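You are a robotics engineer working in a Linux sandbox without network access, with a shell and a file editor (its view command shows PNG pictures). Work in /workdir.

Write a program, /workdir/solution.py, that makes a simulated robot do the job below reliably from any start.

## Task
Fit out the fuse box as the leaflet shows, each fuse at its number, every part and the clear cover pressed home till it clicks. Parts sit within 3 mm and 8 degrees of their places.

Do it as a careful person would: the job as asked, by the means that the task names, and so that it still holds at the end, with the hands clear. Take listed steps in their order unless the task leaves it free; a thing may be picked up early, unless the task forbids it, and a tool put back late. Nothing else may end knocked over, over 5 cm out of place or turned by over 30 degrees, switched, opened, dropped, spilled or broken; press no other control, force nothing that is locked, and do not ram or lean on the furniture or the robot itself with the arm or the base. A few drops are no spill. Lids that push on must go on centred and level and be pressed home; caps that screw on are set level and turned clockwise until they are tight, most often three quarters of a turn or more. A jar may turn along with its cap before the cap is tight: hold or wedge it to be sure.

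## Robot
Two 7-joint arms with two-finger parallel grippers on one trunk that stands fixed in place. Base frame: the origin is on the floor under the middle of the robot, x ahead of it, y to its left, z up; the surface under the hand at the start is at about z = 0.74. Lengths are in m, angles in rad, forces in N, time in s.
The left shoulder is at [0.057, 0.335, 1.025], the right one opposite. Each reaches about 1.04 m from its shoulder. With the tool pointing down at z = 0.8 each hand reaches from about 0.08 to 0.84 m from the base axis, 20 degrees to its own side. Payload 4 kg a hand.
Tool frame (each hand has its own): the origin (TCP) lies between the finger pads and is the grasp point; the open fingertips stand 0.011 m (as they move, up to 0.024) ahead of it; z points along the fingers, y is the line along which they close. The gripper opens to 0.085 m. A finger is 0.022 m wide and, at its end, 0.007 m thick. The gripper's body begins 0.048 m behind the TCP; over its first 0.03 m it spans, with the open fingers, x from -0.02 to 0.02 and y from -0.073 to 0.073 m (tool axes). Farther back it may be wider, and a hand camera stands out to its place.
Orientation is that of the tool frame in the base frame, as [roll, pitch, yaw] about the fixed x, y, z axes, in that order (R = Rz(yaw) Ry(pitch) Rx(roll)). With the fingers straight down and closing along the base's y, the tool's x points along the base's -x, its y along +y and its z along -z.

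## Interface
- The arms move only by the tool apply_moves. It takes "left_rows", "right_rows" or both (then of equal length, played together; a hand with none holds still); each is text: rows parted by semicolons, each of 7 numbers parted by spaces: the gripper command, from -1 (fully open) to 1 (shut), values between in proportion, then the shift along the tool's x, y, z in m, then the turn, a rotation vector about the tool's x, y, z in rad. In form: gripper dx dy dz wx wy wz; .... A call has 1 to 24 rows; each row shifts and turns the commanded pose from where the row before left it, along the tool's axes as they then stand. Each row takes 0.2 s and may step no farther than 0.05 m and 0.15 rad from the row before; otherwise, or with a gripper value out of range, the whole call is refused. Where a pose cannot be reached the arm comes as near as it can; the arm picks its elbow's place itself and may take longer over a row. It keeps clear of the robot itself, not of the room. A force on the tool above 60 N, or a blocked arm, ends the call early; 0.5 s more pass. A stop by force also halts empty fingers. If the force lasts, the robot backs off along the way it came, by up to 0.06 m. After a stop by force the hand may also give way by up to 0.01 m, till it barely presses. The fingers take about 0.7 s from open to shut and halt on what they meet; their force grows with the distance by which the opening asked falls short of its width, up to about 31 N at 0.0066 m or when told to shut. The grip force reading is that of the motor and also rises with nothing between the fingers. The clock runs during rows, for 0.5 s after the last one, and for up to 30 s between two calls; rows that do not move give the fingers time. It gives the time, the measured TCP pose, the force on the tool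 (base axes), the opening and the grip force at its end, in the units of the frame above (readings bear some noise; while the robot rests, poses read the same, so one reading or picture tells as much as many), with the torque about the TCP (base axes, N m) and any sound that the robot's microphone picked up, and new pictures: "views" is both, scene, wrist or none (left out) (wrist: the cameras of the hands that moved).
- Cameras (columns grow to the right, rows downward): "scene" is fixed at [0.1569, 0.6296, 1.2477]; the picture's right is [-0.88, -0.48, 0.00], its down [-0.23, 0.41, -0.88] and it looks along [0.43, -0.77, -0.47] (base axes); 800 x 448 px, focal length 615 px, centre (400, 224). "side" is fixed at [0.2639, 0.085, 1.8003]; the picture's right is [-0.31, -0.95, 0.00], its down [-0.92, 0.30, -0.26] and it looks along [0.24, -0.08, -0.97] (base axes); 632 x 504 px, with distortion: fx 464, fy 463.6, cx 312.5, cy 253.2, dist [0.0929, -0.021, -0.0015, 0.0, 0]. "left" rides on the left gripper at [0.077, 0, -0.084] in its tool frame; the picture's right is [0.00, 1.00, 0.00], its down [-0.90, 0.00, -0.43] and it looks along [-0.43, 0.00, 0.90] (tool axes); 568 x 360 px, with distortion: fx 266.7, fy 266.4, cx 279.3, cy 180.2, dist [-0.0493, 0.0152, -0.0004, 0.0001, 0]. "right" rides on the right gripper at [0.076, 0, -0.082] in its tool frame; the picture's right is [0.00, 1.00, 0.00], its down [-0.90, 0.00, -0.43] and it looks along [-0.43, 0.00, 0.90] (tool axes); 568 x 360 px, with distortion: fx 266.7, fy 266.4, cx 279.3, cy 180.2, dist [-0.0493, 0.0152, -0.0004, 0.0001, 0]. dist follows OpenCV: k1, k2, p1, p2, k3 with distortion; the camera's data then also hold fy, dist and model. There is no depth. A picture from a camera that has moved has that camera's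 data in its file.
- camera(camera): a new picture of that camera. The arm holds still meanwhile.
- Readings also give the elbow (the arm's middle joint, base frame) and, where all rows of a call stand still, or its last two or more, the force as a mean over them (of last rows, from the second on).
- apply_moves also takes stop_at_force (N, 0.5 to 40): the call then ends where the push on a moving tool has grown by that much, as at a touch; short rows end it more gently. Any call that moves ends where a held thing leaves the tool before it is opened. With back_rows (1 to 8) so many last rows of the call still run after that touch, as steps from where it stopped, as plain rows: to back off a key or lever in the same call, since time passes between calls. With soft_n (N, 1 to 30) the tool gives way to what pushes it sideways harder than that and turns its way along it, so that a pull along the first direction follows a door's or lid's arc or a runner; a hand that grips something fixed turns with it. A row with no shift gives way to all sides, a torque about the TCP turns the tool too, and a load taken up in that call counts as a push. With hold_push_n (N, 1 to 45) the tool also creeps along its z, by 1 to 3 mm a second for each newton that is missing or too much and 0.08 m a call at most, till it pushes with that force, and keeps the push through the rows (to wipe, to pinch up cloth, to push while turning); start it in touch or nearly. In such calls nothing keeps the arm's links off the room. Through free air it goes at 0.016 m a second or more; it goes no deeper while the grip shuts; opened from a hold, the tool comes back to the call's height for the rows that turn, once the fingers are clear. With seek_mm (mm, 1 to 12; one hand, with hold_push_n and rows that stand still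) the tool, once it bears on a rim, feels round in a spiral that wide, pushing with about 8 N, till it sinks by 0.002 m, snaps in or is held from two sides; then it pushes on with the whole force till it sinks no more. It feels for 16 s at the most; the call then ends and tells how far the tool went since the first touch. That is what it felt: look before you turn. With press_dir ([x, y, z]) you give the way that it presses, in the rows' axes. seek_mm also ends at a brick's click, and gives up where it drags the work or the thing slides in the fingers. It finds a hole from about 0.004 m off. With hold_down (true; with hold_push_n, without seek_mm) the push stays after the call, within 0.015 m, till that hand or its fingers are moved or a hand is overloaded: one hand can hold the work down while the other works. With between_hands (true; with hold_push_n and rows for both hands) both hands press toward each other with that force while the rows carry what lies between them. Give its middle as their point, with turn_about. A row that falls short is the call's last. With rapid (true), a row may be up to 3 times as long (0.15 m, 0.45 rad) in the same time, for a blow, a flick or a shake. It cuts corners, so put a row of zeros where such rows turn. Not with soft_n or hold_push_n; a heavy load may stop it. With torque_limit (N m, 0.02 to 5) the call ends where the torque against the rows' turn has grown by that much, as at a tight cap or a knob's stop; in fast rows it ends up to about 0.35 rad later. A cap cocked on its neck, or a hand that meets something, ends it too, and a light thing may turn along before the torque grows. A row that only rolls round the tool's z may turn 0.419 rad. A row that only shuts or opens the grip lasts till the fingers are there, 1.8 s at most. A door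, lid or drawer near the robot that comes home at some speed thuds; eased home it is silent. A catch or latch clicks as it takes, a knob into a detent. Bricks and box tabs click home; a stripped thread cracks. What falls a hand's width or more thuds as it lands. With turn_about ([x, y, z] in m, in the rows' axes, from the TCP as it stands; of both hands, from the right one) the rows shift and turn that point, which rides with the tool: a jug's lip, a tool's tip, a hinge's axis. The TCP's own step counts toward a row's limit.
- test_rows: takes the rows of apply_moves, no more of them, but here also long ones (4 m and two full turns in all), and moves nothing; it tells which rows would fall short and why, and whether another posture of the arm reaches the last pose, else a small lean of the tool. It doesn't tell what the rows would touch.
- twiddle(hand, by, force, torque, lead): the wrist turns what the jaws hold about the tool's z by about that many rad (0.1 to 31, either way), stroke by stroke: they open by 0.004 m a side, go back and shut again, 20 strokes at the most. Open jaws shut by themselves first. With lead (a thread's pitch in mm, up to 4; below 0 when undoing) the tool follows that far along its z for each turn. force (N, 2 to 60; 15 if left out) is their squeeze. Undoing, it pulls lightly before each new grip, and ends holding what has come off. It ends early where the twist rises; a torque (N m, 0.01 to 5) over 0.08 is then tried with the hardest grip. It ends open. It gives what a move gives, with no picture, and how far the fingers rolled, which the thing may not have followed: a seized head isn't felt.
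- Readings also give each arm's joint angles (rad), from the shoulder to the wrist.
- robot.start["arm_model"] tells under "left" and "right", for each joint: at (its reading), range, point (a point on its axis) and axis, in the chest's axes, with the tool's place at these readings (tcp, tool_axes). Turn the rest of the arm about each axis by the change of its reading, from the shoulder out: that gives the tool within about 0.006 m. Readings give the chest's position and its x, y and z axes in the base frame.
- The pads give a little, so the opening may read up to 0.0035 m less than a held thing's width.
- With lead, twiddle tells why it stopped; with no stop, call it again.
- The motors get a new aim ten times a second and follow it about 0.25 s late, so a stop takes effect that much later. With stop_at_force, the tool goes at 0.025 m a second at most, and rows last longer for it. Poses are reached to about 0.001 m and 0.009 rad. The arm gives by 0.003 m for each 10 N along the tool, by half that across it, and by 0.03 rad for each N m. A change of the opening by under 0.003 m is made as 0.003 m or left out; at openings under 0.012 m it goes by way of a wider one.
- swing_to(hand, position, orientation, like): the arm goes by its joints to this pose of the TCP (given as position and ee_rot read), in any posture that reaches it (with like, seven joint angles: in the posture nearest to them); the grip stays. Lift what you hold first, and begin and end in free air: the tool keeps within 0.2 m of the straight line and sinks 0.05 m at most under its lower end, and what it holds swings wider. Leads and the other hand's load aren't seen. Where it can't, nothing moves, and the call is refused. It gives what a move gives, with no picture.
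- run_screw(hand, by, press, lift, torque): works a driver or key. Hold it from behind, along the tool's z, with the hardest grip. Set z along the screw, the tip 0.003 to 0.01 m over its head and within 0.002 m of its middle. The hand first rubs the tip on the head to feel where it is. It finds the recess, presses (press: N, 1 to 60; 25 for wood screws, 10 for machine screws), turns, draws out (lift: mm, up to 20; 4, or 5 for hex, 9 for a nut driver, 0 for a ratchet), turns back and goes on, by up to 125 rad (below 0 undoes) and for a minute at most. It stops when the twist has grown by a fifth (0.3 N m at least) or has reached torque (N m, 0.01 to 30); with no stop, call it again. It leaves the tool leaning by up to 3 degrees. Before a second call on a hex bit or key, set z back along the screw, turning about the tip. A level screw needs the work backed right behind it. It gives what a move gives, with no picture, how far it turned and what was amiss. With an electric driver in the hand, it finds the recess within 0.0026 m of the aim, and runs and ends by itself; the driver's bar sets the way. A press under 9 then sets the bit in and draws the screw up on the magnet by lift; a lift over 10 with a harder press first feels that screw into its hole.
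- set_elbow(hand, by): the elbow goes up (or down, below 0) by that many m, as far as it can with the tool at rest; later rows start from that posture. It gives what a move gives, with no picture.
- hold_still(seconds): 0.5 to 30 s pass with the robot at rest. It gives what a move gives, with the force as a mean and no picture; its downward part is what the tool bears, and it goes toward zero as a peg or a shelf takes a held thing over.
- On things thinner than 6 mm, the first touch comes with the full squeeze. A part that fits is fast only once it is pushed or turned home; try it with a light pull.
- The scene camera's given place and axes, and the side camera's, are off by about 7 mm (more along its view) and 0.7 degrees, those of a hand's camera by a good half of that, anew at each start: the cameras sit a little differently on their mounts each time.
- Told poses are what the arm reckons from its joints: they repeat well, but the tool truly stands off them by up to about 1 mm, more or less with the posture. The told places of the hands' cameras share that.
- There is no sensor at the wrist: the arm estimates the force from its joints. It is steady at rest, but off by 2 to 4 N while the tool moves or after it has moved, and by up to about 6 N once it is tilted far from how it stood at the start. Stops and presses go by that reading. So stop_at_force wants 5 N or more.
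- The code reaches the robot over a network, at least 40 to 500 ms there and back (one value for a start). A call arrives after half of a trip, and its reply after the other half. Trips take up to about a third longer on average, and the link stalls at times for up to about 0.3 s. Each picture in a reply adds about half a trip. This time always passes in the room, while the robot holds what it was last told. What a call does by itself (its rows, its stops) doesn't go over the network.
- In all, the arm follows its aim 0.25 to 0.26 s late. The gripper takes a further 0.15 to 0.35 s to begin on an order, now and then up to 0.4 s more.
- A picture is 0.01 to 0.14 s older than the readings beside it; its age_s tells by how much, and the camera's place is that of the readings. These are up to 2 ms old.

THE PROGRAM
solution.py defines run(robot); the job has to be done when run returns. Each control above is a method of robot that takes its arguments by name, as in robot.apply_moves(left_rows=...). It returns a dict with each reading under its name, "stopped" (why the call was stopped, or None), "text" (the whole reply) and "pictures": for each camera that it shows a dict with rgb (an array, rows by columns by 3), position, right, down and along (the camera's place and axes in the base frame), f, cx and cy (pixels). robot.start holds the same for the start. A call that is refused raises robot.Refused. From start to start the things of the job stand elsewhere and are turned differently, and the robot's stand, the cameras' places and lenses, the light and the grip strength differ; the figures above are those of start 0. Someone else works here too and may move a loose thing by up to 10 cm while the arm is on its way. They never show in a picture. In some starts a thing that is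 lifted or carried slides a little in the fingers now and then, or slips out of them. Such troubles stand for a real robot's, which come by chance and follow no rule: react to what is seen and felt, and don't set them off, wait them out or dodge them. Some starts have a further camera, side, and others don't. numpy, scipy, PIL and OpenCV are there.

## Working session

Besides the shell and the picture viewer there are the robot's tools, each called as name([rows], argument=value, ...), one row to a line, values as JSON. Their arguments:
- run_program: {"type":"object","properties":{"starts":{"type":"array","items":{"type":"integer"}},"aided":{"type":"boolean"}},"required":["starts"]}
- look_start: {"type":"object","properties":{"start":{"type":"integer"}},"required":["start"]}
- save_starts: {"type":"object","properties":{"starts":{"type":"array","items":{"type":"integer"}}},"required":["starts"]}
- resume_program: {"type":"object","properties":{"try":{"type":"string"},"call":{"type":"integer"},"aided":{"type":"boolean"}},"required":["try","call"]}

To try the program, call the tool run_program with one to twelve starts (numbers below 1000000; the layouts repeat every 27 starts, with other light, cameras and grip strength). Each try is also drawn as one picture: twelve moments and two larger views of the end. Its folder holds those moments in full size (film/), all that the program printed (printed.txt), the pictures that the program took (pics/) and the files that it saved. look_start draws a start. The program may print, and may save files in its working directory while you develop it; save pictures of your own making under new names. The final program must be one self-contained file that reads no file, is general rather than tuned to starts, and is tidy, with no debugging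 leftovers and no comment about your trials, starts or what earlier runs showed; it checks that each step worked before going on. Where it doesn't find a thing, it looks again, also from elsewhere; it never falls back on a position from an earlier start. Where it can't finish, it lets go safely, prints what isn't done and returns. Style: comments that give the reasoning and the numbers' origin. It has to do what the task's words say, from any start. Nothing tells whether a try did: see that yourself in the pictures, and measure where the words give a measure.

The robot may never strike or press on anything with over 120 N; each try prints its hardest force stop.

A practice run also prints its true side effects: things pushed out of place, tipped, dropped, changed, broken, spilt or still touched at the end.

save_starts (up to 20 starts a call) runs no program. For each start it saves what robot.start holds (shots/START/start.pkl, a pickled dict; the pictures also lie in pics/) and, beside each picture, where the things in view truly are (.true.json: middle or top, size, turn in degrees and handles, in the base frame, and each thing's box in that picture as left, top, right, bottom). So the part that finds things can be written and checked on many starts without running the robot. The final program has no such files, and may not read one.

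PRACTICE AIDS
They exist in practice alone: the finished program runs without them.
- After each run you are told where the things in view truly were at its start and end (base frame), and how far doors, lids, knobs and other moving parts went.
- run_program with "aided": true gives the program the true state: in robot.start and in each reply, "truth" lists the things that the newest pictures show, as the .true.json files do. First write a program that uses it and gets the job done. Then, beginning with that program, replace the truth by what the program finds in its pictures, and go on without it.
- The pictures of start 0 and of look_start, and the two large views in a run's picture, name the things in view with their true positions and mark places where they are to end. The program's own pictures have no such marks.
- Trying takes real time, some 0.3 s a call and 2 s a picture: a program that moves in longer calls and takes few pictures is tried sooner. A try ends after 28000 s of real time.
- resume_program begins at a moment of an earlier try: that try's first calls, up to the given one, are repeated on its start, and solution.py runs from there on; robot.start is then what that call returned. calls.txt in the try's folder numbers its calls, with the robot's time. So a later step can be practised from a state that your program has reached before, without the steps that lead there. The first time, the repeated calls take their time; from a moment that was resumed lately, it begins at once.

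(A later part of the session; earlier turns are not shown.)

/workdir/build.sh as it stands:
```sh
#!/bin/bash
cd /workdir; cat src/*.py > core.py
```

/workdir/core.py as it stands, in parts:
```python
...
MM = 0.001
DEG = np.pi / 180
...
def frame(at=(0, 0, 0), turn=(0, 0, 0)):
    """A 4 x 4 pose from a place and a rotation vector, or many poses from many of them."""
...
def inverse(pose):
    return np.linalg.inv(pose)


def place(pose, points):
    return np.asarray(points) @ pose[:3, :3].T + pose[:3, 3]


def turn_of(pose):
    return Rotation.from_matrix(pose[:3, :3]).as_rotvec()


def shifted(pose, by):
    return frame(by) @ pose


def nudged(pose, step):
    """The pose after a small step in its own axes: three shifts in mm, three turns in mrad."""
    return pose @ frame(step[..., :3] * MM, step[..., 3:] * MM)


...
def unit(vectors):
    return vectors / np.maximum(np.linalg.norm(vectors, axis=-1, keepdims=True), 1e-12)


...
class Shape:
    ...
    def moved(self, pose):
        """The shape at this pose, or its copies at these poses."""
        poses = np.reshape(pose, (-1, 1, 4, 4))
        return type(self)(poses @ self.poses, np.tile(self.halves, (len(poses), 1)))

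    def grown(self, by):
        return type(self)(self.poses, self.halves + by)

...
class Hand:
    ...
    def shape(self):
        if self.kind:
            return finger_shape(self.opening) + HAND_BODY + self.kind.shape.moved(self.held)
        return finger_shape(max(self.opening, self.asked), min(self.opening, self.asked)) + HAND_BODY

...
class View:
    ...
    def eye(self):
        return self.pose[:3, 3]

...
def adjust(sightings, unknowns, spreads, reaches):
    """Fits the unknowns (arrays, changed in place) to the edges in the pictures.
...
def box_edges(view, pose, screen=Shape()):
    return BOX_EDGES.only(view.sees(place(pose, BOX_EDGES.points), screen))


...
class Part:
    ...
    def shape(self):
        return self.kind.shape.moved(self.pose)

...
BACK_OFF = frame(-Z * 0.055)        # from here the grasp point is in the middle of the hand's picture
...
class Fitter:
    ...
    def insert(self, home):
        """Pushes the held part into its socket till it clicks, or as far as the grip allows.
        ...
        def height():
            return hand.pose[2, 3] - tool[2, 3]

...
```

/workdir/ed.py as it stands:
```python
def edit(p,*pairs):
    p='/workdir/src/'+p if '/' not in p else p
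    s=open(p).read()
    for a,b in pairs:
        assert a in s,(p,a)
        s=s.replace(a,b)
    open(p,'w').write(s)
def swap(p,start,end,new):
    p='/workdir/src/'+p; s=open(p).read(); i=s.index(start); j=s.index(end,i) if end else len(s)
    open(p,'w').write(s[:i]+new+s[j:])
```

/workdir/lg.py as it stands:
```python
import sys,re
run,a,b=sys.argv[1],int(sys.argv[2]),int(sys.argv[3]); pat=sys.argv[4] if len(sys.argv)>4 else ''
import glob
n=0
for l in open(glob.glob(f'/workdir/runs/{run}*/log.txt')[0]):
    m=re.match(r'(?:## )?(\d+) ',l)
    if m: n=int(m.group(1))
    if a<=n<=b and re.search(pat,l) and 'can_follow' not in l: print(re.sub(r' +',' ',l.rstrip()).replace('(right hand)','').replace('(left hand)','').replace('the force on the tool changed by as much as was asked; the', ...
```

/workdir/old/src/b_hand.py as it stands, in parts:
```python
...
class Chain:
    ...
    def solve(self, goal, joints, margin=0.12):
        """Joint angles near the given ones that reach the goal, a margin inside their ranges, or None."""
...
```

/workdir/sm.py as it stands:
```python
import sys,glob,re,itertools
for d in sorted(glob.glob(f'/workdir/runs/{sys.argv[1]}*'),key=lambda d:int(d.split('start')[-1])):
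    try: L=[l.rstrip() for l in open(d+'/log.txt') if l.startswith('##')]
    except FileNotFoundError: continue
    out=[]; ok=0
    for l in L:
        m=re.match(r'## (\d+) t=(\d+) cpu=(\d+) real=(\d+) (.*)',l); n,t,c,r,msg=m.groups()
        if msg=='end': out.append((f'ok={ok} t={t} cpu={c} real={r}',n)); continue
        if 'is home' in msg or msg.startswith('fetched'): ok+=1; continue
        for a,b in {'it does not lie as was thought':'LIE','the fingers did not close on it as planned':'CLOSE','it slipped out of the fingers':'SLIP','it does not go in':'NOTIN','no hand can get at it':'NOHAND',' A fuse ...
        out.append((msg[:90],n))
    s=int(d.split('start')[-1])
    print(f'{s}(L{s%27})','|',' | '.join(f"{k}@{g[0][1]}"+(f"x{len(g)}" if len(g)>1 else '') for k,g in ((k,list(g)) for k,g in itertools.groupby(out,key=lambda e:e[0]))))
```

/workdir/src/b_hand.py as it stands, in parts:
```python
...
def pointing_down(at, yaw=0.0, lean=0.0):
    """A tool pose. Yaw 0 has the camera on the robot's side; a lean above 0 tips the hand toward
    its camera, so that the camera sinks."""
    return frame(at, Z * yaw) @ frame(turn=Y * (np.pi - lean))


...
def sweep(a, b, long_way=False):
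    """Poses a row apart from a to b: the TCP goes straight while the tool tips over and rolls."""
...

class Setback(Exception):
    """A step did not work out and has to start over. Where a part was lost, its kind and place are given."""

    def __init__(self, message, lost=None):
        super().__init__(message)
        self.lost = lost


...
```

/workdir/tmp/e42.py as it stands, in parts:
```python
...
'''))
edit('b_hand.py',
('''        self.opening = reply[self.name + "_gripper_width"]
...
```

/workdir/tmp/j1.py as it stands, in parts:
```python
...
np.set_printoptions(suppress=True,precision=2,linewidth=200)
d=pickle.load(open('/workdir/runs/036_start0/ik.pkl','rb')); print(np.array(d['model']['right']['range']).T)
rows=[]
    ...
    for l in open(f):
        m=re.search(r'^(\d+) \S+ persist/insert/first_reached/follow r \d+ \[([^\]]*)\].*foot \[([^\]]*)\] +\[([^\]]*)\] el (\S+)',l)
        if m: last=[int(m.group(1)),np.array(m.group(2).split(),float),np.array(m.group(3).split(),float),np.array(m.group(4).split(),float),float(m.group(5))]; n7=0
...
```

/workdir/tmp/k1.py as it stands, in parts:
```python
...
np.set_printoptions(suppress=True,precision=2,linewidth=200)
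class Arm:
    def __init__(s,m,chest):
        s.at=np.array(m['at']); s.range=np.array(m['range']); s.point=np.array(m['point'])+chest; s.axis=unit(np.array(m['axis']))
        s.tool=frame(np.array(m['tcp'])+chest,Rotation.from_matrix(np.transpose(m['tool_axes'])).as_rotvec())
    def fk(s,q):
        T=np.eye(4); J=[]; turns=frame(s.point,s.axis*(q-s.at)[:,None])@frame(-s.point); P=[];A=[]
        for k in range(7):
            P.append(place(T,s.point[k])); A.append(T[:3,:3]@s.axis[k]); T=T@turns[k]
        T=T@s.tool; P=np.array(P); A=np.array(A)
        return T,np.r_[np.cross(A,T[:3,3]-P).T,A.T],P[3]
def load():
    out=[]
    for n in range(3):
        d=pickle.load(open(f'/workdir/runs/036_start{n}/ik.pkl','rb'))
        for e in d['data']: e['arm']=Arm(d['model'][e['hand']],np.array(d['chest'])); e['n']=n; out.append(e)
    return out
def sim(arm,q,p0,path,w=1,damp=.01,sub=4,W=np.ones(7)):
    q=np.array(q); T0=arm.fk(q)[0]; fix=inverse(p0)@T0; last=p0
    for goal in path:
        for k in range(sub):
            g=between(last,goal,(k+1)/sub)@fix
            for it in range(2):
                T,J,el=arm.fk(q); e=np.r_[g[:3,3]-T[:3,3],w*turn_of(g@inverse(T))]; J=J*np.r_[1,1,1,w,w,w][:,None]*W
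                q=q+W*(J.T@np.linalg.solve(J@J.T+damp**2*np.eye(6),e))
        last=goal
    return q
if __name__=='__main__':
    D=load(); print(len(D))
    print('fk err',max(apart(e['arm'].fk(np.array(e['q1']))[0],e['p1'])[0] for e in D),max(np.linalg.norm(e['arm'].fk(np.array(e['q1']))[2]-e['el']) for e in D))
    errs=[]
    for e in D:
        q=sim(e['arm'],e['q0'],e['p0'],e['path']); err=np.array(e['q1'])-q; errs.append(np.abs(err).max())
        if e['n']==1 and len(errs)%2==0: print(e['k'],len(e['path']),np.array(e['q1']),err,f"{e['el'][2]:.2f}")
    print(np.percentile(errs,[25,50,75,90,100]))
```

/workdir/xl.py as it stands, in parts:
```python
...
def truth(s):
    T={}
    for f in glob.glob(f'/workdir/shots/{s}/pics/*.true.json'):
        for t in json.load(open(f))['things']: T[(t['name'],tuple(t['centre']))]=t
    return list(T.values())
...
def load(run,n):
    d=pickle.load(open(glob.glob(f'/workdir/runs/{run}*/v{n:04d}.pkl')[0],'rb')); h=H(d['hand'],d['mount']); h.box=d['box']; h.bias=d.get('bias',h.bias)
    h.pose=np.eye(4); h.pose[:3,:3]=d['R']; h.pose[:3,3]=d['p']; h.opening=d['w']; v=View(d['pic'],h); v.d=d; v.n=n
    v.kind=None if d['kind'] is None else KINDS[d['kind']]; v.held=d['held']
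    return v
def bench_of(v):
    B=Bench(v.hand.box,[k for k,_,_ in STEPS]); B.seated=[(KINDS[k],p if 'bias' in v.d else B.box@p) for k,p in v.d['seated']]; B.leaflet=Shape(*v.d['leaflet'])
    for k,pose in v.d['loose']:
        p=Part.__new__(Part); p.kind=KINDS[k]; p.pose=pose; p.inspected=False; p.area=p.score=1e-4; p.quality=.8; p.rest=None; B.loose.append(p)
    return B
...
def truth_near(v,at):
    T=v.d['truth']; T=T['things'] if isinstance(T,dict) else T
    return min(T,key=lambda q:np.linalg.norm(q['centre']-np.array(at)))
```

```bash
cd /workdir && cat > /tmp/e1.py <<'E'
import sys; sys.path.insert(0,'/workdir')
from ed import *
edit('b_hand.py',('''class Setback(Exception):''','''class Arm:
    """An arm's joints. They may take many postures for one pose of the tool, and which one they end
    in depends on the way there, so each way is played through beforehand."""

    def __init__(self, model, chest, side):
        self.readings, self.points = np.array(model["at"]), np.add(model["point"], chest)
        self.axes, (self.low, self.high) = unit(np.array(model["axis"])), np.transpose(model["range"])
        self.tool = frame(np.add(model["tcp"], chest), turn_of(np.transpose(model["tool_axes"])))
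        self.easy = np.array([-0.4 * side, 0.35, 0, 1.7, 0, 1.1, 0])    # elbow up, each joint far from its stops

    def posed(self, joints):
        """The tool's pose, its Jacobian and the elbow's height."""
        turns = frame(self.points, self.axes * (joints - self.readings)[:, None]) @ frame(-self.points)
        links = np.array(list(itertools.accumulate(turns, np.matmul)))
        axes, points = ((links[:, :3, :3] @ vectors[..., None])[..., 0] for vectors in (self.axes, self.points))
        tool, points = links[-1] @ self.tool, points + links[:, :3, 3]
        return tool, np.c_[np.cross(axes, tool[:3, 3] - points), axes].T, points[3, 2]

    def strain(self, joints, path):
        """How near to their stops the joints come on the path, if they move as little as they can, like
        the robot's. Infinite where the arm falls behind, where its elbow sinks toward the table (it meets
        that at 0.86 m) or where its wrist bends backward (the tool then stands some 2 mm off its reckoning)."""
        for goal in path:
            for _ in range(3):
                tool, jacobian, elbow = self.posed(joints)
                miss, free = np.r_[goal[:3, 3] - tool[:3, 3], turn_of(goal @ inverse(tool))], np.ones(7, bool)
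                for _ in range(2):      # a joint at its stop leaves the work to the others
                    usable = jacobian * free
                    aim = joints + usable.T @ np.linalg.solve(usable @ usable.T + 0.02 ** 2 * np.eye(6), miss)
                    free &= (self.low < aim) & (aim < self.high)
                joints = np.clip(aim, self.low, self.high)
            if np.linalg.norm(miss) > 0.02 or elbow < 1.0 or joints[5] < 0.05:
                return np.inf
        self.last = joints
        return (((joints - self.easy) / 3) ** 4).sum()


class Setback(Exception):'''))
E
python /tmp/e1.py && ./build.sh && cat > tmp/k3.py <<'E'
import sys; sys.path.insert(0,'/workdir')
from xl import *
import collections
d=pickle.load(open('/workdir/runs/036_start0/ik.pkl','rb'))
A={n:Arm(d['model'][n],d['chest'],s) for n,s in(('left',1),('right',-1))}
for n,a in A.items():
    T,_,el=a.posed(a.easy); print(n,T[:3,3],T[:3,2],np.arctan2(T[1,0],T[0,0])/DEG,el)
st=collections.defaultdict(list)
fs=sorted(glob.glob('/workdir/runs/034_*/v*.pkl')); 
t=time.time()
for f in fs[::2]:
    e=pickle.load(open(f,'rb')); P=np.eye(4); P[:3,:3]=e['R']; P[:3,3]=e['p']; a=A[e['hand']]; R=a.posed(a.easy)[0]
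    c=[]
    for w in(0,1):
        s=a.strain(a.easy,sweep(R,P,w)); c.append((s,a.last.copy() if np.isfinite(s) else None))
    s,q=min(c,key=lambda x:x[0]); st[e['where'].replace('persist/',''),e['hand']].append((s,q,P))
print(time.time()-t)
for k,v in st.items():
    Q=np.array([x[1] for x in v if x[1] is not None]); print(k,len(v),'inf',sum(np.isinf(x[0]) for x in v)); 
    if len(Q): print('   ',np.percentile(Q,0,axis=0),np.percentile(Q,50,axis=0),np.percentile(Q,100,axis=0))
    for s,q,P in [x for x in v if np.isinf(x[0])][:3]: print('      ',P[:3,3],P[:3,2],P[:3,0])
E
python tmp/k3.py
```

```text
left [0.45 0.49 0.97] [-0.01 -0.   -1.  ] 22.924045062395237 1.419915739149449
right [ 0.45 -0.16  0.97] [-0.01 -0.   -1.  ] 22.90862799897827 1.4199657919932664
35.58827090263367
('find_box/view_of/view_from', 'right') 48 inf 0
    [-0.53  0.43 -0.71  0.47 -0.67  0.38 -1.94] [0.44 0.89 0.27 1.4  0.16 0.9  0.17] [1.28 1.21 0.55 2.21 2.52 1.59 3.04]
('find_box/view_of/view_from', 'left') 36 inf 9
    [-0.23  0.74 -0.84  0.5  -0.45  0.26 -2.23] [ 0.46  1.    0.02  1.02  0.28  1.15 -1.15] [1.45 1.16 0.75 1.62 0.64 1.59 2.27]
       [ 0.57 -0.01  0.83] [ 0.76  0.   -0.64] [0.64 0.   0.76]
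       [ 0.52 -0.01  0.83] [ 0.76  0.   -0.64] [0.64 0.01 0.76]
       [ 0.52 -0.06  0.83] [ 0.76  0.   -0.65] [0.65 0.01 0.76]
('survey/survey_view/view_of/view_from', 'left') 34 inf 0
    [-0.93  0.35 -0.56  1.12 -0.21  0.49 -0.78] [-0.11  0.45 -0.11  1.75  0.07  0.76  0.  ] [ 0.45  0.78 -0.06  1.92  0.38  1.07  2.1 ]
('survey/survey_view/view_of/view_from', 'right') 60 inf 0
    [-0.89  0.31 -0.46  1.09 -0.45  0.49 -0.63] [-0.14  0.62  0.09  1.46 -0.26  0.89  0.54] [0.67 0.8  0.19 2.04 0.17 1.41 2.52]
('fetch/lay_down', 'right') 64 inf 0
    [ 0.06  0.59 -0.75  0.66 -0.38  0.24 -2.49] [ 1.06  0.73  0.41  1.63 -0.36  0.86 -2.07] [1.55 1.38 0.64 2.12 0.56 1.88 2.32]
('insert', 'right') 128 inf 1
    [-0.07  0.52 -0.    1.35 -1.09  0.51 -2.02] [ 0.44  0.64  0.07  1.88 -0.94  0.66 -1.17] [ 0.95  0.79  0.44  2.09 -0.3   1.07 -0.65]
       [ 0.48 -0.07  0.85] [ 0.4   0.3  -0.87] [-0.69 -0.52 -0.5 ]
('locate/inspect/view_from', 'right') 139 inf 1
    [-0.63  0.39 -0.8   0.52 -2.1   0.12 -3.01] [0.66 0.78 0.   1.49 0.1  0.98 0.05] [2.12 1.24 0.93 2.33 0.93 1.6  2.81]
       [0.46 0.01 0.81] [ 0.71 -0.   -0.71] [ 0.71 -0.    0.71]
('pick/approach', 'right') 93 inf 5
    [-1.11  0.73 -1.04  1.16 -2.96  0.05 -3.05] [-0.23  1.08 -0.48  2.17 -1.64  0.65 -3.  ] [ 1.07  1.4   0.42  2.33 -0.33  1.56  2.56]
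       [0.42 0.15 0.79] [ 0.68  0.54 -0.5 ] [0.39 0.31 0.87]
       [ 0.74 -0.24  0.79] [ 0.62  0.61 -0.5 ] [0.36 0.35 0.86]
       [ 0.4  -0.03  0.79] [-0.01  0.87 -0.5 ] [-0.    0.5   0.87]
('fetch/approach', 'right') 69 inf 0
    [-0.49  0.48 -0.85  0.5  -0.93  0.55 -2.58] [ 0.44  0.8  -0.1   1.51 -0.01  0.89  0.22] [1.3  1.26 0.9  2.25 0.76 1.63 2.85]
('fetch/approach', 'left') 35 inf 0
    [-0.57  0.5  -0.84  0.63 -0.7   0.59 -2.56] [ 0.03  0.93 -0.17  1.26  0.14  1.01  0.44] [0.46 1.22 0.58 2.14 0.77 1.61 2.62]
('locate/inspect/view_from', 'left') 118 inf 0
    [-0.73  0.4  -0.74  0.5  -0.61  0.15 -2.65] [ 0.34  1.03  0.16  0.96 -0.15  1.06 -1.74] [0.89 1.27 0.91 2.34 0.81 1.62 2.37]
('fetch/lay_down', 'left') 60 inf 0
    [ 0.02  0.56 -0.9   0.9  -0.51  0.39 -2.58] [ 0.37  0.69 -0.49  1.79  0.44  0.77  0.5 ] [1.13 1.28 0.28 1.98 1.05 1.86 2.16]
('locate/survey_view/view_of/view_from', 'right') 51 inf 2
    [-0.95  0.2  -0.71  0.55 -0.57  0.29 -2.59] [ 0.05  0.54 -0.24  1.66 -0.26  0.78  1.22] [1.01 1.11 0.93 2.17 0.29 1.75 2.63]
       [ 0.52 -0.2   0.92] [ 0.64 -0.   -0.77] [ 0.77 -0.    0.64]
       [ 0.52 -0.2   0.92] [ 0.64  0.   -0.77] [0.77 0.01 0.64]
('locate/survey_view/view_of/view_from', 'left') 27 inf 4
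    [-1.04  0.39 -0.67  1.3  -0.21  0.07 -2.76] [ 0.25  0.54 -0.08  1.78  0.27  0.82 -0.53] [0.87 0.71 0.58 1.93 0.6  1.3  2.24]
       [0.52 0.4  0.92] [ 0.65 -0.   -0.76] [ 0.76 -0.    0.65]
       [0.66 0.4  0.91] [ 0.64 -0.   -0.77] [0.77 0.   0.64]
       [0.52 0.4  0.92] [ 0.65  0.   -0.76] [0.76 0.01 0.65]
('lay_down', 'right') 9 inf 2
    [-0.35  1.03 -0.97  2.06 -2.04  0.15 -3.05] [-0.25  1.08 -0.7   2.12 -1.77  0.44 -3.04] [ 0.05  1.24 -0.61  2.18 -1.72  0.52 -2.98]
       [0.43 0.01 0.82] [ 0.    0.86 -0.51] [0.   0.51 0.86]
       [0.43 0.01 0.82] [-0.    0.86 -0.51] [0.   0.51 0.86]
```

```bash
cd /workdir && cat > tmp/j2.py <<'E'
import glob,re,numpy as np,pickle
np.set_printoptions(suppress=True,precision=2,linewidth=200)
for n in range(3):
    d=pickle.load(open(f'/workdir/runs/036_start{n}/ik.pkl','rb')); print([np.array(d['model'][h]['axis'])[0] for h in('left','right')],d['chest'])
P=[];U={'r':[],'l':[]}
for f in sorted(glob.glob('/workdir/runs/035_*/log.txt')):
    last=None
    for l in open(f):
        m=re.search(r'^(\d+) \S+ persist/pick/approach/first_reached/follow r \d+ .*\[([^\]]*)\] el (\S+)',l)
        if m: last=np.r_[np.array(m.group(2).split(),float),float(m.group(3))]
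        if 'pick/approach look' in l and last is not None: P.append(last); last=None
        m=re.search(r'untwist (.) swing_to.*\[([^\]]*)\] el (\S+)',l)
        if m: U[m.group(1)].append(np.array(m.group(2).split(),float))
P=np.array(P); print(len(P),(P[:,5]<0).sum()); print(np.percentile(P[P[:,5]>0],[0,10,50,90,100],axis=0)); print(np.percentile(P[P[:,5]<0],[0,10,50,90,100],axis=0))
for k in U: print(k,np.percentile(U[k],[0,50,100],axis=0))
E
python tmp/j2.py
```

```text
[array([ 0.,  0., -1.]), array([0., 0., 1.])] [-0.0, 0.0001, 1.0247]
[array([ 0.,  0., -1.]), array([0., 0., 1.])] [0.0, 0.0001, 1.0247]
[array([ 0.,  0., -1.]), array([0., 0., 1.])] [-0.0, 0.0001, 1.0248]
246 130
[[-1.4   0.8  -1.2   0.6  -2.7   0.1  -3.1   1.03]
 [-1.    1.   -1.1   1.99 -1.7   0.1  -3.1   1.08]
 [-0.6   1.3  -0.9   2.1  -0.3   0.35  2.    1.12]
 [ 0.11  1.41  0.04  2.2   0.5   1.1   2.5   1.25]
 [ 1.2   1.6   0.9   2.3   1.4   1.9   3.1   1.32]]
[[-0.8   1.   -1.3   0.7  -1.1  -1.8  -1.3   0.99]
 [-0.51  1.   -1.1   2.1  -0.3  -1.6  -0.1   1.09]
 [ 0.3   1.1   0.2   2.2   1.4  -1.25  0.    1.23]
 [ 0.6   1.4   0.6   2.3   1.51 -0.1   2.    1.25]
 [ 0.7   1.7   0.9   2.3   3.   -0.1   2.9   1.26]]
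r [[-0.7  0.3 -0.4  1.7  0.1  1.2  1.1]
 [-0.7  0.3 -0.3  1.7  0.1  1.2  1.1]
 [-0.7  0.3 -0.3  1.7  0.1  1.2  1.1]]
l [[-0.3  0.3  0.2  1.7 -0.1  1.2 -0.3]
 [-0.2  0.3  0.3  1.7 -0.1  1.2 -0.3]
 [-0.2  0.3  0.3  1.7 -0.1  1.2 -0.3]]
```

```bash
cd /workdir && python sm.py 034 | cut -c1-600; cat > tmp/j3.py <<'E'
import glob,re,sys,collections
for f in sorted(glob.glob(f'/workdir/runs/{sys.argv[1]}_*/log.txt')):
    n7=0; out=[]
    for l in open(f):
        if re.search(r'insert/push r 6 7 ',l): n7+=1
        if l.startswith('##') and n7: out.append(str(n7)+('' if 'is home' in l else '!')); n7=0
    print(f.split('start')[1].split('/')[0],' '.join(out))
E
python tmp/j3.py 034
```

```text
55(L1) | white relay: LIE@208 | igniter: LIE@372 | ALL@859 | ok=16 t=1596 cpu=100 real=2295@862
56(L2) | white relay: LIE@213 | igniter: LIE@355 | diode: NOTIN@450 | ALL@929 | ok=16 t=1809 cpu=99 real=2401@931
58(L4) | black relay: CLOSE@113 | black relay: SLIP@134 | white relay: LIE@273 | black relay: the right row 2 (right hand): the arm was blocked (upper arm on something out@351x10 | igniter: LIE@451 | igniter: SLIP@471 | igniter: the right row 1 (right hand): the held thing left the tool; the commanded pose is@472 | igniter: LIE@502 | blue 15: SLIP@674 | yellow 20: it did not click home@894 | red 10: SLIP@1125 | Not fitted: yellow 20, cover.@1505 | ok=14 t=2169 cpu=178 real=3206@1508
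60(L6) | white relay: CLOSE@161 | white relay: the right row 1 (right hand): the held thing left the tool; the commanded pos@178 | white relay: CLOSE@198 | white relay: LIE@251x2 | igniter: LIE@468 | red 10: LIE@875 | red 10: SLIP@904x4 | ALL@1164 | ok=16 t=1960 cpu=160 real=2739@1166
61(L7) | white relay: LIE@166x2 | diode: NOTIN@444x4 | ALL@1121 | ok=16 t=1964 cpu=112 real=2743@1123
62(L8) | white relay: LIE@156x2 | flasher: LIE@348 | igniter: LIE@450 | diode: NOTIN@547 | diode: SLIP@565x2 | diode: NOTIN@642 | diode: SLIP@687 | diode: CLOSE@719x2 | red 10: SLIP@921 | red 10: LIE@930 | orange 5: SLIP@1045 | blue 15: SLIP@1303 | ALL@1377 | ok=16 t=2110 cpu=149 real=2988@1380
63(L9) | white relay: SLIP@161 | white relay: LIE@192x2 | flasher: SLIP@363 | igniter: LIE@451 | diode: NOTIN@544 | diode: SLIP@546 | purple 3: SLIP@866 | blue 15: the right row 3 (right hand): the arm was blocked; the commanded pose is now the @947 | ALL@1028 | ok=16 t=1574 cpu=127 real=2368@1030
64(L10) | black relay: SLIP@107 | white relay: LIE@238 | black relay: LIE@279 | igniter: LIE@396 | igniter: SLIP@417 | igniter: LIE@442 | diode: NOTIN@544x3 | blue 15: SLIP@770 | red 10: CLOSE@839 | red 10: SLIP@885 | purple 3: SLIP@1093 | ALL@1230 | ok=16 t=2072 cpu=136 real=2887@1233
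68(L14) | white relay: LIE@170x2 | igniter: LIE@422 | diode: CLOSE@465 | diode: NOTIN@544 | diode: SLIP@546 | diode: NOTIN@623x2 | red 10: CLOSE@831 | red 10: SLIP@873 | orange 5: SLIP@948 | ALL@1218 | ok=16 t=1962 cpu=126 real=2724@1220
74(L20) | white relay: LIE@213 | black relay: LIE@252 | igniter: LIE@389 | diode: NOTIN@482x6 | ALL@1194 | ok=16 t=2159 cpu=118 real=3004@1196
77(L23) | white relay: LIE@164x2 | black relay: SLIP@268 | igniter: LIE@397 | green 30: SLIP@532 | blue 15: the right row 2 (right hand): the arm was blocked; the commanded pose is now the @602 | red 10: NOHAND@647x10 | yellow 20: SLIP@821 | red 10: NOHAND@890x10 | blue 15: SLIP@1066 | red 10: NOHAND@1125x20 | Not fitted: red 10, red 10, cover.@1344 | ok=13 t=1987 cpu=170 real=2909@1344
80(L26) | white relay: LIE@174x2 | igniter: LIE@427 | blue 15: CLOSE@605 | red 10: SLIP@690x2 | yellow 20: SLIP@835 | purple 3: SLIP@960 | blue 15: CLOSE@1034x2 | ALL@1154 | ok=16 t=1904 cpu=144 real=2608@1157
55 1 1 1 1 1 1 3 1 1 1 1 1 1 1 1 1
56 1 1 1 1 1 1 4! 1 1 1 1 1 1 1 1 1 1
58 1 1 1 1 1 3 1 1 2 2 2! 1 1 1 1
60 1 1 1 1 1 1 3 1 1 1 1 1 1 1 1 1
61 1 1 1 1 1 1 4! 4! 4! 4! 2 1 1 1 1 1 1 1 1 1
62 1 1 1 1 1 1 4! 4! 3! 4 1 1 1 1 1 1 1 4! 1 1
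63 1 1 1 1 1 1 4! 3 1 1 1 1 1 1 1 1 1
64 1 1 1 1 1 1 4! 4! 4! 4 1 1 1 1 1 1 1 1 1
68 1 1 1 1 1 1 4! 4! 4! 2 1 1 1 1 1 1 1 1 1
74 1 1 1 1 1 1 4! 4! 4! 4! 4! 4! 2 1 1 1 1 1 1 1 1 1
77 1 1 1 1 1 1 2 1 1 1 1 1 1
80 1 1 1 1 1 1 1 1 1 1 1 1 1 1 1 1
```

```bash
cd /workdir && cat > tmp/j4.py <<'E'
import sys; sys.path.insert(0,'/workdir')
from xl import *
import re
for f in sorted(glob.glob('/workdir/runs/035_*/log.txt')):
    run=f.split('/')[-2]; q=None; out={0:[],1:[]}
    for l in open(f):
        m=re.search(r'^(\d+) \S+ persist/insert/first_reached/follow r .*\[([^\]]*)\] el (\S+)',l)
        if m: q=np.array(m.group(2).split(),float)
        m=re.search(r'^(\d+) persist/insert look',l)
        if m:
            v=load(run,int(m.group(1))); B=bench_of(v); box=B.box; scr=sum((k.body.moved(p) for k,p in B.seated),v.kind.shape.moved(v.tool@v.held)).grown(MM)
            if v.tool[1,0]>0: continue
            st=np.zeros(6); E=box_edges(v,box,scr)
            sh,=adjust(lambda:[(v,lambda:nudged(box,st),E)],[st],[[2,2,1,2,2,2]],(4,3,2,1.5))
            out[int(q[5]<0)].append(np.r_[(place(nudged(box,st),[0,0,0])-box[:3,3])*1e3,sh,len(E.points)])
    for c in(0,1):
        if out[c]: print(run,'flip' if c else 'norm',len(out[c]),np.mean(out[c],0),np.std(out[c],0)[:3])
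E
python tmp/j4.py
```

```text
Traceback (most recent call last):
  File "/workdir/tmp/j4.py", line 11, in <module>
    v=load(run,int(m.group(1))); B=bench_of(v); box=B.box; scr=sum((k.body.moved(p) for k,p in B.seated),v.kind.shape.moved(v.tool@v.held)).grown(MM)
                                                                                                         ^^^^^^^^^^^^
AttributeError: 'NoneType' object has no attribute 'shape'
```

```bash
cd /workdir && sed -i 's/v=load(run,int(m.group(1))); B=bench_of(v); box/v=load(run,int(m.group(1)))\n            if v.kind is None: continue\n            B=bench_of(v); box/' tmp/j4.py && python tmp/j4.py
```

```text
035_start100 norm 8 [  0.09  -0.13  -1.02   0.81 119.  ] [0.33 0.19 0.11]
035_start102 norm 4 [  1.    -0.36  -0.67   0.74 127.75] [0.1  0.26 0.05]
035_start102 flip 2 [  0.87  -0.54  -0.62   0.81 154.5 ] [0.05 0.21 0.09]
035_start81 norm 3 [  0.91   0.14  -0.72   0.75 127.  ] [0.07 0.09 0.03]
035_start81 flip 7 [  1.57  -0.45  -0.5    0.81 133.71] [0.3  0.21 0.15]
035_start84 norm 5 [  0.86   0.3   -1.     0.81 126.2 ] [0.07 0.12 0.15]
035_start86 norm 6 [  0.36   0.14  -0.55   0.82 138.67] [0.13 0.23 0.16]
035_start86 flip 3 [  0.24  -0.17  -0.55   0.86 165.33] [0.11 0.15 0.08]
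035_start92 norm 6 [  1.09   0.5   -0.77   0.86 161.83] [0.15 0.09 0.08]
035_start93 flip 1 [  0.66  -0.25  -0.37   0.82 429.  ] [0. 0. 0.]
035_start96 norm 7 [  0.59   0.67  -0.85   0.85 132.57] [0.31 0.2  0.2 ]
035_start96 flip 1 [  1.4    0.38  -0.15   0.84 151.  ] [0. 0. 0.]
035_start97 flip 8 [  0.77  -0.05  -0.61   0.72 135.25] [0.08 0.11 0.15]
035_start98 norm 2 [  0.84  -0.06  -0.78   0.8  136.5 ] [0.05 0.17 0.04]
035_start98 flip 6 [  0.55   0.61  -0.67   0.85 126.33] [0.12 0.25 0.07]
```

```bash
cd /workdir && f(){ python lg.py 035_start$1 $2 $3 'insert|##|take r|touch' | sed 's/persist\///; s/first_reached\/follow/go/' | cut -c1-135; echo; }; f 97 210 230; f 97 1405 1432; f 97 1494 1512
```

```text
212 360s pick/touch_down r 6 6 [408.7 30.8 761.3] w34.4 F [-1. 1. -0.] in row 6 : TOUCH
213 362s pick/take r 1 [408.9 30.8 761.7] w22.4 F [-0. 1. 1.]
217 368s insert/go r 8 [437.9 9.9 820.2] w22.4 F [ 1. -2. 0.] foot [-164.1 106.3 26.4] [ 0.5 0.8 0.3 2.1 1.5 -1. 0.7] el 1.32
218 370s insert/go r 9 [468.6 -13.9 835.7] w22.4 F [-1. -2. 2.] foot [-132. 73. 33.1] [ 0.6 0.7 0.4 1.9 1.8 -0.9 1.6] el 1.34
219 372s insert/go r 5 [486.4 -27.2 844.4] w22.4 F [-1. -0. -0.] foot [-111. 55.1 39.3] [ 0.6 0.7 0.4 1.8 2. -0.9 2.1] el 1.35
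221 374s insert/go r 4 [666.2 -26.6 843.8] w22.4 F [-2. 0. -0.] foot [68.6 56.4 38.5] [ 0.4 1. 0.5 1.1 2.2 -1.2 1.8] el 1.25
222 376s insert r 3 [665.4 -27.9 817.6] w22.4 F [ 0. -1. 0.] foot [67.9 55.1 12.4]
223 378s insert r 1 [663.8 -26.8 818.1] w22.4 F [ 0. -1. 0.] foot [66.5 56.1 12.8]
224 380s insert/push r 6 7 [665. -27.1 814.3] w22.4 F [-3. -2. 6.] foot [67.7 56. 9.1]
225 382s insert/push r 6 20 [665.1 -27.5 813.4] w22.4 F [-2. -3. 21.] foot [68.1 55.9 8.3]
226 385s insert/wiggle/push r 13 20 [665.3 -27.8 813. ] w22.4 F [-1. -3. 22.] foot [68.2 55.8 8. ]
227 387s insert/rise r 2 [663.4 -26.8 819. ] w22.4 F [-0. -2. -0.] foot [66.1 56.3 13.8]
228 389s insert r 1 [665.8 -27.7 818.5] w22.4 F [-1. -1. 1.] foot [68.6 55.4 13.3]
229 390s insert r 1 [664.5 -28.7 817.4] w22.4 F [-1. -1. 0.] foot [66.9 54.3 12.1]
230 392s insert/push r 6 7 [664.4 -28.2 814.2] w22.4 F [-3. -1. 7.] foot [66.9 55. 9. ]

1409 2389s pick/touch_down r 6 6 [409.4 33.9 761.5] w31.6 F [-0. -0. 2.] in row 6 : TOUCH
1410 2391s pick/take r 1 [409.4 33.9 761.8] w19.6 F [-0. -0. 2.]
1414 2397s insert/go r 8 [437.7 -2.1 816.8] w19.6 F [-1. -2. 1.] foot [-157.6 88.9 23.5] [ 0.5 0.8 0.3 2. 1.6 -1. 0.7] el 1.31
1415 2400s insert/go r 9 [469.1 -40.8 827.9] w19.6 F [ 0. -1. 1.] foot [-126.4 48.2 32.5] [ 0.5 0.7 0.4 1.9 1.8 -0.9 1.7] el 1.34
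1416 2402s insert/go r 5 [487.5 -63.3 834.9] w19.6 F [-2. -2. 1.] foot [-109.8 23.8 37.8] [ 0.5 0.7 0.4 1.9 2. -0.9 2.2] el 1.35
1417 insert look truth-model [-0.5 0.2 -1.4] red ten amp fuse yaw -90.0 tilt 3 | model yaw -180 tilt 0
1419 2404s insert/go r 3 [597.2 -64.7 834.2] w19.6 F [-2. -2. 0.] foot [-0.2 22.6 36.8] [ 0.4 0.9 0.4 1.5 2.1 -1. 2. ] el 1.30
1420 2406s insert r 3 [597.4 -63.2 808.9] w19.6 F [-2. 0. -1.] foot [ 0.4 24.3 11.6]
1421 2407s insert r 1 [596.2 -62.4 808.3] w19.6 F [-2. -0. -0.] foot [-1.1 25. 10.9]
1422 2409s insert/push r 6 7 [596.7 -63.4 804.4] w19.6 F [-4. -3. 8.] foot [-0.6 24.1 7.1]
1423 2411s insert/push r 6 14 [596.6 -63.5 803.9] w19.6 F [-4. -3. 16.] foot [-0.5 24.1 6.7]
1424 2414s insert/wiggle/push r 13 14 [596.9 -63.5 803.8] w19.6 F [-4. -3. 16.] foot [-0.1 24.1 6.6]
1425 2416s insert/rise r 2 [596.3 -63.5 812. ] w19.6 F [-2. -1. -1.] foot [-1. 23.9 14.7]
1426 2417s insert r 1 [595.8 -62.8 808.5] w19.6 F [-1. -0. 1.] foot [-1.5 24.7 11.2]
1427 2418s insert r 1 [595.3 -62.7 807.9] w19.6 F [-2. 0. 0.] foot [-1.9 24.7 10.6]
1428 2420s insert/push r 6 7 [596.4 -62.8 804.5] w19.6 F [-2. -1. 7.] foot [-0.7 24.7 7.2]
1429 2422s insert/push r 6 14 [596.3 -63. 804. ] w19.6 F [-2. -0. 15.] foot [-0.6 24.7 6.9]
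1430 2425s insert/wiggle/push r 13 14 [596.3 -63.1 803.8] w19.6 F [-2. -1. 15.] foot [-0.6 24.6 6.7]
1431 2427s insert/rise r 2 [595.2 -62.4 812.1] w19.6 F [-1. 1. 0.] foot [-2.1 25. 14.7]
1432 2428s insert r 1 [598.2 -64.7 808.5] w19.6 F [-2. 0. 2.] foot [ 0.9 22.8 11.2]

1494 2529s pick/touch_down r 6 6 [446.9 -28.5 761.5] w31.6 F [-1. -2. 3.] in row 6 : TOUCH
1495 2531s pick/take r 1 [446.8 -28.3 761.8] w19.6 F [-1. -2. 3.]
1500 2537s insert/go r 8 [461.2 -46.7 817.4] w19.6 F [-2. -1. 1.] foot [-132.6 44.2 24. ] [ 0.5 0.9 0.5 2. 1.6 -1.2 0.7] el 1.30
1501 2540s insert/go r 10 [478. -67.3 827.8] w19.6 F [0. 0. 1.] foot [-116.7 21.9 32.5] [ 0.6 0.8 0.6 2. 1.8 -1.1 1.8] el 1.33
1502 2542s insert/go r 5 [487.3 -79.6 834.5] w19.6 F [-2. -2. -1.] foot [-110. 7.3 37.2] [ 0.6 0.7 0.6 1.9 1.9 -1. 2.3] el 1.34
1503 insert look truth-model [-0.3 0.7 -1.8] orange five amp fuse yaw -90.0 tilt 2 | model yaw 180 tilt 0
1505 2544s insert/go r 3 [597.6 -80.3 834.9] w19.6 F [-1. 0. 1.] foot [ 0.5 7. 37.4] [ 0.5 0.9 0.6 1.5 2. -1.2 2.1] el 1.29
1506 2546s insert r 3 [596.8 -77.9 812. ] w19.6 F [-4. 1. 6.] foot [-0.3 9.6 14.7]
1507 2547s insert r 1 [596.9 -78.2 811.8] w19.6 F [-5. 2. 11.] foot [-0.2 9.4 14.6]
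1508 2549s insert/push r 6 7 [597.2 -78.5 811.8] w19.6 F [-4. 2. 7.] foot [ 0.2 9.1 14.5]
1509 2551s insert/push r 6 14 [596.9 -79. 811.6] w19.6 F [-3. 2. 15.] foot [-0. 8.7 14.5]
1510 2554s insert/wiggle/push r 13 14 [597.2 -79.1 811.4] w19.6 F [-4. 0. 15.] foot [ 0.3 8.6 14.3]
1511 2556s insert/rise r 2 [596.8 -79.8 812.6] w19.6 F [-2. 0. 2.] foot [-0.3 7.5 15.2]
1512 2557s insert r 1 [596.7 -77.9 811.8] w19.6 F [-1. -1. 5.] foot [-0.5 9.5 14.4]
```

```bash
cd /workdir && cat > tmp/j5.py <<'E'
import sys; sys.path.insert(0,'/workdir')
from xl import *
import re
for f in sorted(glob.glob('/workdir/runs/035_*/log.txt')):
    run=f.split('/')[-2]; q=None; out={0:[],1:[]}; offs=[]
    for l in open(f):
        m=re.search(r'^(\d+) \S+ persist/insert/first_reached/follow r .*\[([^\]]*)\] el (\S+)',l)
        if m: q=np.array(m.group(2).split(),float)
        m=re.search(r'^(\d+) persist/insert look',l)
        if m:
            v=load(run,int(m.group(1)))
            if v.kind is None or v.tool[1,0]>0: continue
            B=bench_of(v)
            for k,p in B.seated:
                t=truth_near(v,p[:3,3]); d=(t['centre']-p[:3,3])[:2]*1e3
                if np.abs(d).max()<4: offs.append(d)
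            P=v.tool@v.held; c=place(P,-Z*v.kind.pin_length/2); t=truth_near(v,c)
            out[int(q[5]<0)].append(np.r_[(t['centre']-c)*1e3,t['tilt']])
    if not offs: continue
    o=np.r_[np.median(offs,0),0,0]
    for c in(0,1):
        if out[c]: print(run,'flip' if c else 'norm',len(out[c]),'box',o[:2],'net',np.median(out[c]-o,0),np.std(out[c],0)[:3])
E
python tmp/j5.py
```

```text
035_start100 norm 8 box [0.53 1.62] net [ 0.14 -1.17 -0.45  2.  ] [0.39 0.37 0.6 ]
035_start102 norm 4 box [-0.01  0.52] net [ 0.19 -0.65 -1.15  2.  ] [0.27 0.19 0.16]
035_start102 flip 2 box [-0.01  0.52] net [-0.14 -0.41 -1.33  1.5 ] [0.17 0.41 0.41]
035_start81 norm 3 box [-0.22 -0.86] net [ 0.57 -0.22  0.16  2.  ] [0.29 0.18 0.71]
035_start81 flip 7 box [-0.22 -0.86] net [-0.35  0.34 -0.36  2.  ] [0.53 0.61 0.5 ]
035_start84 norm 5 box [ 0.66 -0.4 ] net [ 0.17 -0.09 -0.53  2.  ] [0.24 0.23 1.02]
035_start86 norm 6 box [ 0.03 -0.7 ] net [ 0.04  0.59 -0.34  2.  ] [0.39 0.68 0.55]
035_start86 flip 3 box [ 0.03 -0.7 ] net [ 0.07  0.44 -0.39  2.  ] [0.18 0.29 0.56]
035_start92 norm 6 box [-0.09  0.08] net [ 0.02 -0.41 -1.25  2.  ] [0.33 0.14 1.22]
035_start96 norm 7 box [-0.16  0.19] net [ 0.4  -0.24 -0.46  2.  ] [0.47 0.89 0.7 ]
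035_start96 flip 1 box [-0.16  0.19] net [-0.8  -0.03 -0.42  1.  ] [0. 0. 0.]
035_start97 flip 8 box [-0.15  0.73] net [-0.31 -0.04 -1.38  2.  ] [0.35 0.46 0.23]
035_start98 norm 2 box [ 0.73 -0.62] net [-0.75  0.19 -1.09  2.  ] [0.1  0.07 0.41]
035_start98 flip 6 box [ 0.73 -0.62] net [-0.58  0.16  1.66 89.  ] [0.45 0.38 3.53]
```

```bash
cd /workdir && cat > /tmp/e2.py <<'E'
import sys; sys.path.insert(0,'/workdir')
from ed import *
swap('b_hand.py','class Arm:','class Setback','''class Arm:
    """An arm's joints. They may take many postures for one pose of the tool, and which one they end
    in depends on the way there, so each way is played through beforehand."""

    EASY = np.array([-0.43, 0.3, 0, 1.7, 0, 1.14, 0])       # turned outward, elbow up, tool down, all stops far

    def __init__(self, model, chest):
        self.readings, self.points = np.array(model["at"]), np.add(model["point"], chest)
        self.axes, (self.low, self.high) = unit(np.array(model["axis"])), np.transpose(model["range"])
        self.tool = frame(np.add(model["tcp"], chest), turn_of(np.transpose(model["tool_axes"])))

    def posed(self, joints):
        """The tool's pose, its Jacobian and the elbow's height."""
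        turns = frame(self.points, self.axes * (joints - self.readings)[:, None]) @ frame(-self.points)
        links = np.array(list(itertools.accumulate(turns, np.matmul)))
        axes, points = ((links[:, :3, :3] @ vectors[..., None])[..., 0] for vectors in (self.axes, self.points))
        tool, points = links[-1] @ self.tool, points + links[:, :3, 3]
        return tool, np.c_[np.cross(axes, tool[:3, 3] - points), axes].T, points[3, 2]

    def after(self, joints, path):
        """The joints at the path's end, if they move as little as they can, like the robot's. None where
        they fall behind, or where the elbow sinks toward the table, which it meets at a height of 0.86 m."""
        for goal in path:
            for _ in range(3):
                tool, jacobian, elbow = self.posed(joints)
                miss, free = np.r_[goal[:3, 3] - tool[:3, 3], turn_of(goal @ inverse(tool))], np.ones(7, bool)
                for _ in range(2):      # a joint at its stop leaves the work to the others
                    usable = jacobian * free
                    aim = joints + usable.T @ np.linalg.solve(usable @ usable.T + 0.02 ** 2 * np.eye(6), miss)
                    free &= (self.low < aim) & (aim < self.high)
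                joints = np.clip(aim, self.low, self.high)
            if np.linalg.norm(miss) > 0.02 or elbow < 1.0:
                return None
        return joints

    def strain(self, joints, *paths):
        """How near to their stops (some 3 rad away) the joints end on each of these paths in turn."""
        total = 0
        for path in paths:
            joints = self.after(joints, path)
            if joints is None:
                return np.inf
            total += (((joints - self.EASY) / 3) ** 4).sum()
        return total


''')
E
python /tmp/e2.py && ./build.sh && cat > tmp/k4.py <<'E'
import sys; sys.path.insert(0,'/workdir')
from xl import *
import collections
d=pickle.load(open('/workdir/runs/036_start0/ik.pkl','rb'))
A={n:Arm(d['model'][n],d['chest']) for n in('left','right')}
for n,a in A.items():
    T,_,el=a.posed(a.EASY); print(n,T[:3,3],T[:3,2],np.arctan2(T[1,0],T[0,0])/DEG,el)
st=collections.defaultdict(list); W=[]
for run in sorted(glob.glob('/workdir/runs/034_*'))[::2]:
    q={n:Arm.EASY for n in A}; cur={n:A[n].posed(Arm.EASY)[0] for n in A}; last=None; cnt=collections.Counter()
    for f in sorted(glob.glob(run+'/v*.pkl')):
        e=pickle.load(open(f,'rb')); P=np.eye(4); P[:3,:3]=e['R']; P[:3,3]=e['p']; n=e['hand']; a=A[n]; w=e['where'].replace('persist/','')
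        if last and last!=n: W.append((last,q[last])); q[last]=Arm.EASY; cur[last]=A[last].posed(Arm.EASY)[0]
        last=n; then=[]
        if w=='pick/approach':
            G=P@inverse(BACK_OFF); S=pointing_down(place(e['box'],(-.11,0,.06)),np.pi/2,30*DEG); then=[G]+sweep(shifted(G,Z*.045),S)+[shifted(S,X*.18)]
        for k in range(2):
            c=[(a.strain(q[n],p,then)+len(p)/50,p) for p in(sweep(cur[n],P,0),sweep(cur[n],P,1))]
            s,p=min(c,key=lambda x:x[0])
            if np.isfinite(s): q[n]=a.after(q[n],p); cur[n]=P; cnt['long']+=p is c[1][1]; break
            cnt['untwist '+w+str(k)]+=1; W.append((n,q[n])); q[n]=Arm.EASY; cur[n]=a.posed(Arm.EASY)[0]
        st[w,n].append(np.r_[q[n],a.posed(q[n])[2]]); cnt['n']+=1
    print(run[-8:],dict(cnt))
for k,v in st.items():
    Q=np.array(v); print(k,len(v),'flipped',(Q[:,5]<0).sum(),'el',np.percentile(Q[:,7],[0,10,50]))
    if k[0] in('pick/approach','insert'): print(np.percentile(Q,[0,10,50,90,100],axis=0))
pickle.dump(W,open('/workdir/tmp/W.pkl','wb'))
E
python tmp/k4.py
```

```text
left [0.43 0.5  0.99] [ 0.  0. -1.] 24.642987376325983 1.4266343635865357
right [ 0.43 -0.5   0.99] [ 0. -0. -1.] -24.64659861336766 1.4266854118358985
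_start55 {'long': 17, 'n': 109, 'untwist pick/approach0': 5, 'untwist pick/approach1': 2}
_start58 {'long': 40, 'n': 242, 'untwist pick/approach0': 6, 'untwist pick/approach1': 5}
_start61 {'long': 15, 'n': 137, 'untwist pick/approach0': 2, 'untwist pick/approach1': 2}
_start63 {'long': 28, 'n': 133, 'untwist pick/approach0': 3, 'untwist pick/approach1': 1}
_start68 {'long': 25, 'n': 154, 'untwist pick/approach0': 5, 'untwist pick/approach1': 2}
_start77 {'long': 27, 'n': 240, 'untwist pick/approach0': 3, 'untwist pick/approach1': 3}
('find_box/view_of/view_from', 'right') 48 flipped 22 el [1.15 1.16 1.27]
('find_box/view_of/view_from', 'left') 42 flipped 22 el [1.19 1.2  1.24]
('survey/survey_view/view_of/view_from', 'left') 29 flipped 29 el [1.18 1.2  1.25]
('survey/survey_view/view_of/view_from', 'right') 60 flipped 0 el [1.32 1.32 1.39]
('fetch/approach', 'right') 71 flipped 4 el [1.11 1.17 1.29]
('fetch/lay_down', 'right') 53 flipped 3 el [1.11 1.29 1.34]
('pick/approach', 'right') 112 flipped 45 el [1.01 1.08 1.11]
[[-1.23  0.3  -1.23  1.16 -3.02 -0.87 -3.05  1.01]
 [-0.75  0.3  -1.09  1.7  -1.67 -0.25 -3.01  1.08]
 [-0.53  1.37 -0.98  2.17 -0.04  0.08  0.74  1.11]
 [ 0.02  1.46  0.    2.24  1.16  1.14  2.16  1.43]
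 [ 1.83  1.61  1.06  2.29  1.43  1.51  2.93  1.43]]
('insert', 'right') 102 flipped 7 el [1.08 1.34 1.36]
[[-0.78  0.54 -1.68  1.34 -2.51 -1.13 -2.36  1.08]
 [-0.25  0.58 -0.71  1.74 -1.03  0.37 -1.71  1.34]
 [ 0.31  0.65 -0.18  1.93 -0.8   0.54 -1.29  1.36]
 [ 0.64  0.73  0.11  2.03 -0.16  0.72 -0.98  1.38]
 [ 0.91  1.47  0.7   2.07  2.35  1.03  2.01  1.38]]
('locate/inspect/view_from', 'right') 126 flipped 5 el [1.06 1.21 1.31]
('fetch/approach', 'left') 47 flipped 0 el [1.15 1.2  1.29]
('fetch/lay_down', 'left') 42 flipped 0 el [1.13 1.18 1.34]
('locate/inspect/view_from', 'left') 150 flipped 0 el [1.17 1.19 1.2 ]
('locate/survey_view/view_of/view_from', 'right') 78 flipped 4 el [1.2  1.31 1.37]
('locate/survey_view/view_of/view_from', 'left') 47 flipped 4 el [1.29 1.33 1.38]
('lay_down', 'right') 8 flipped 7 el [1.11 1.11 1.16]
```

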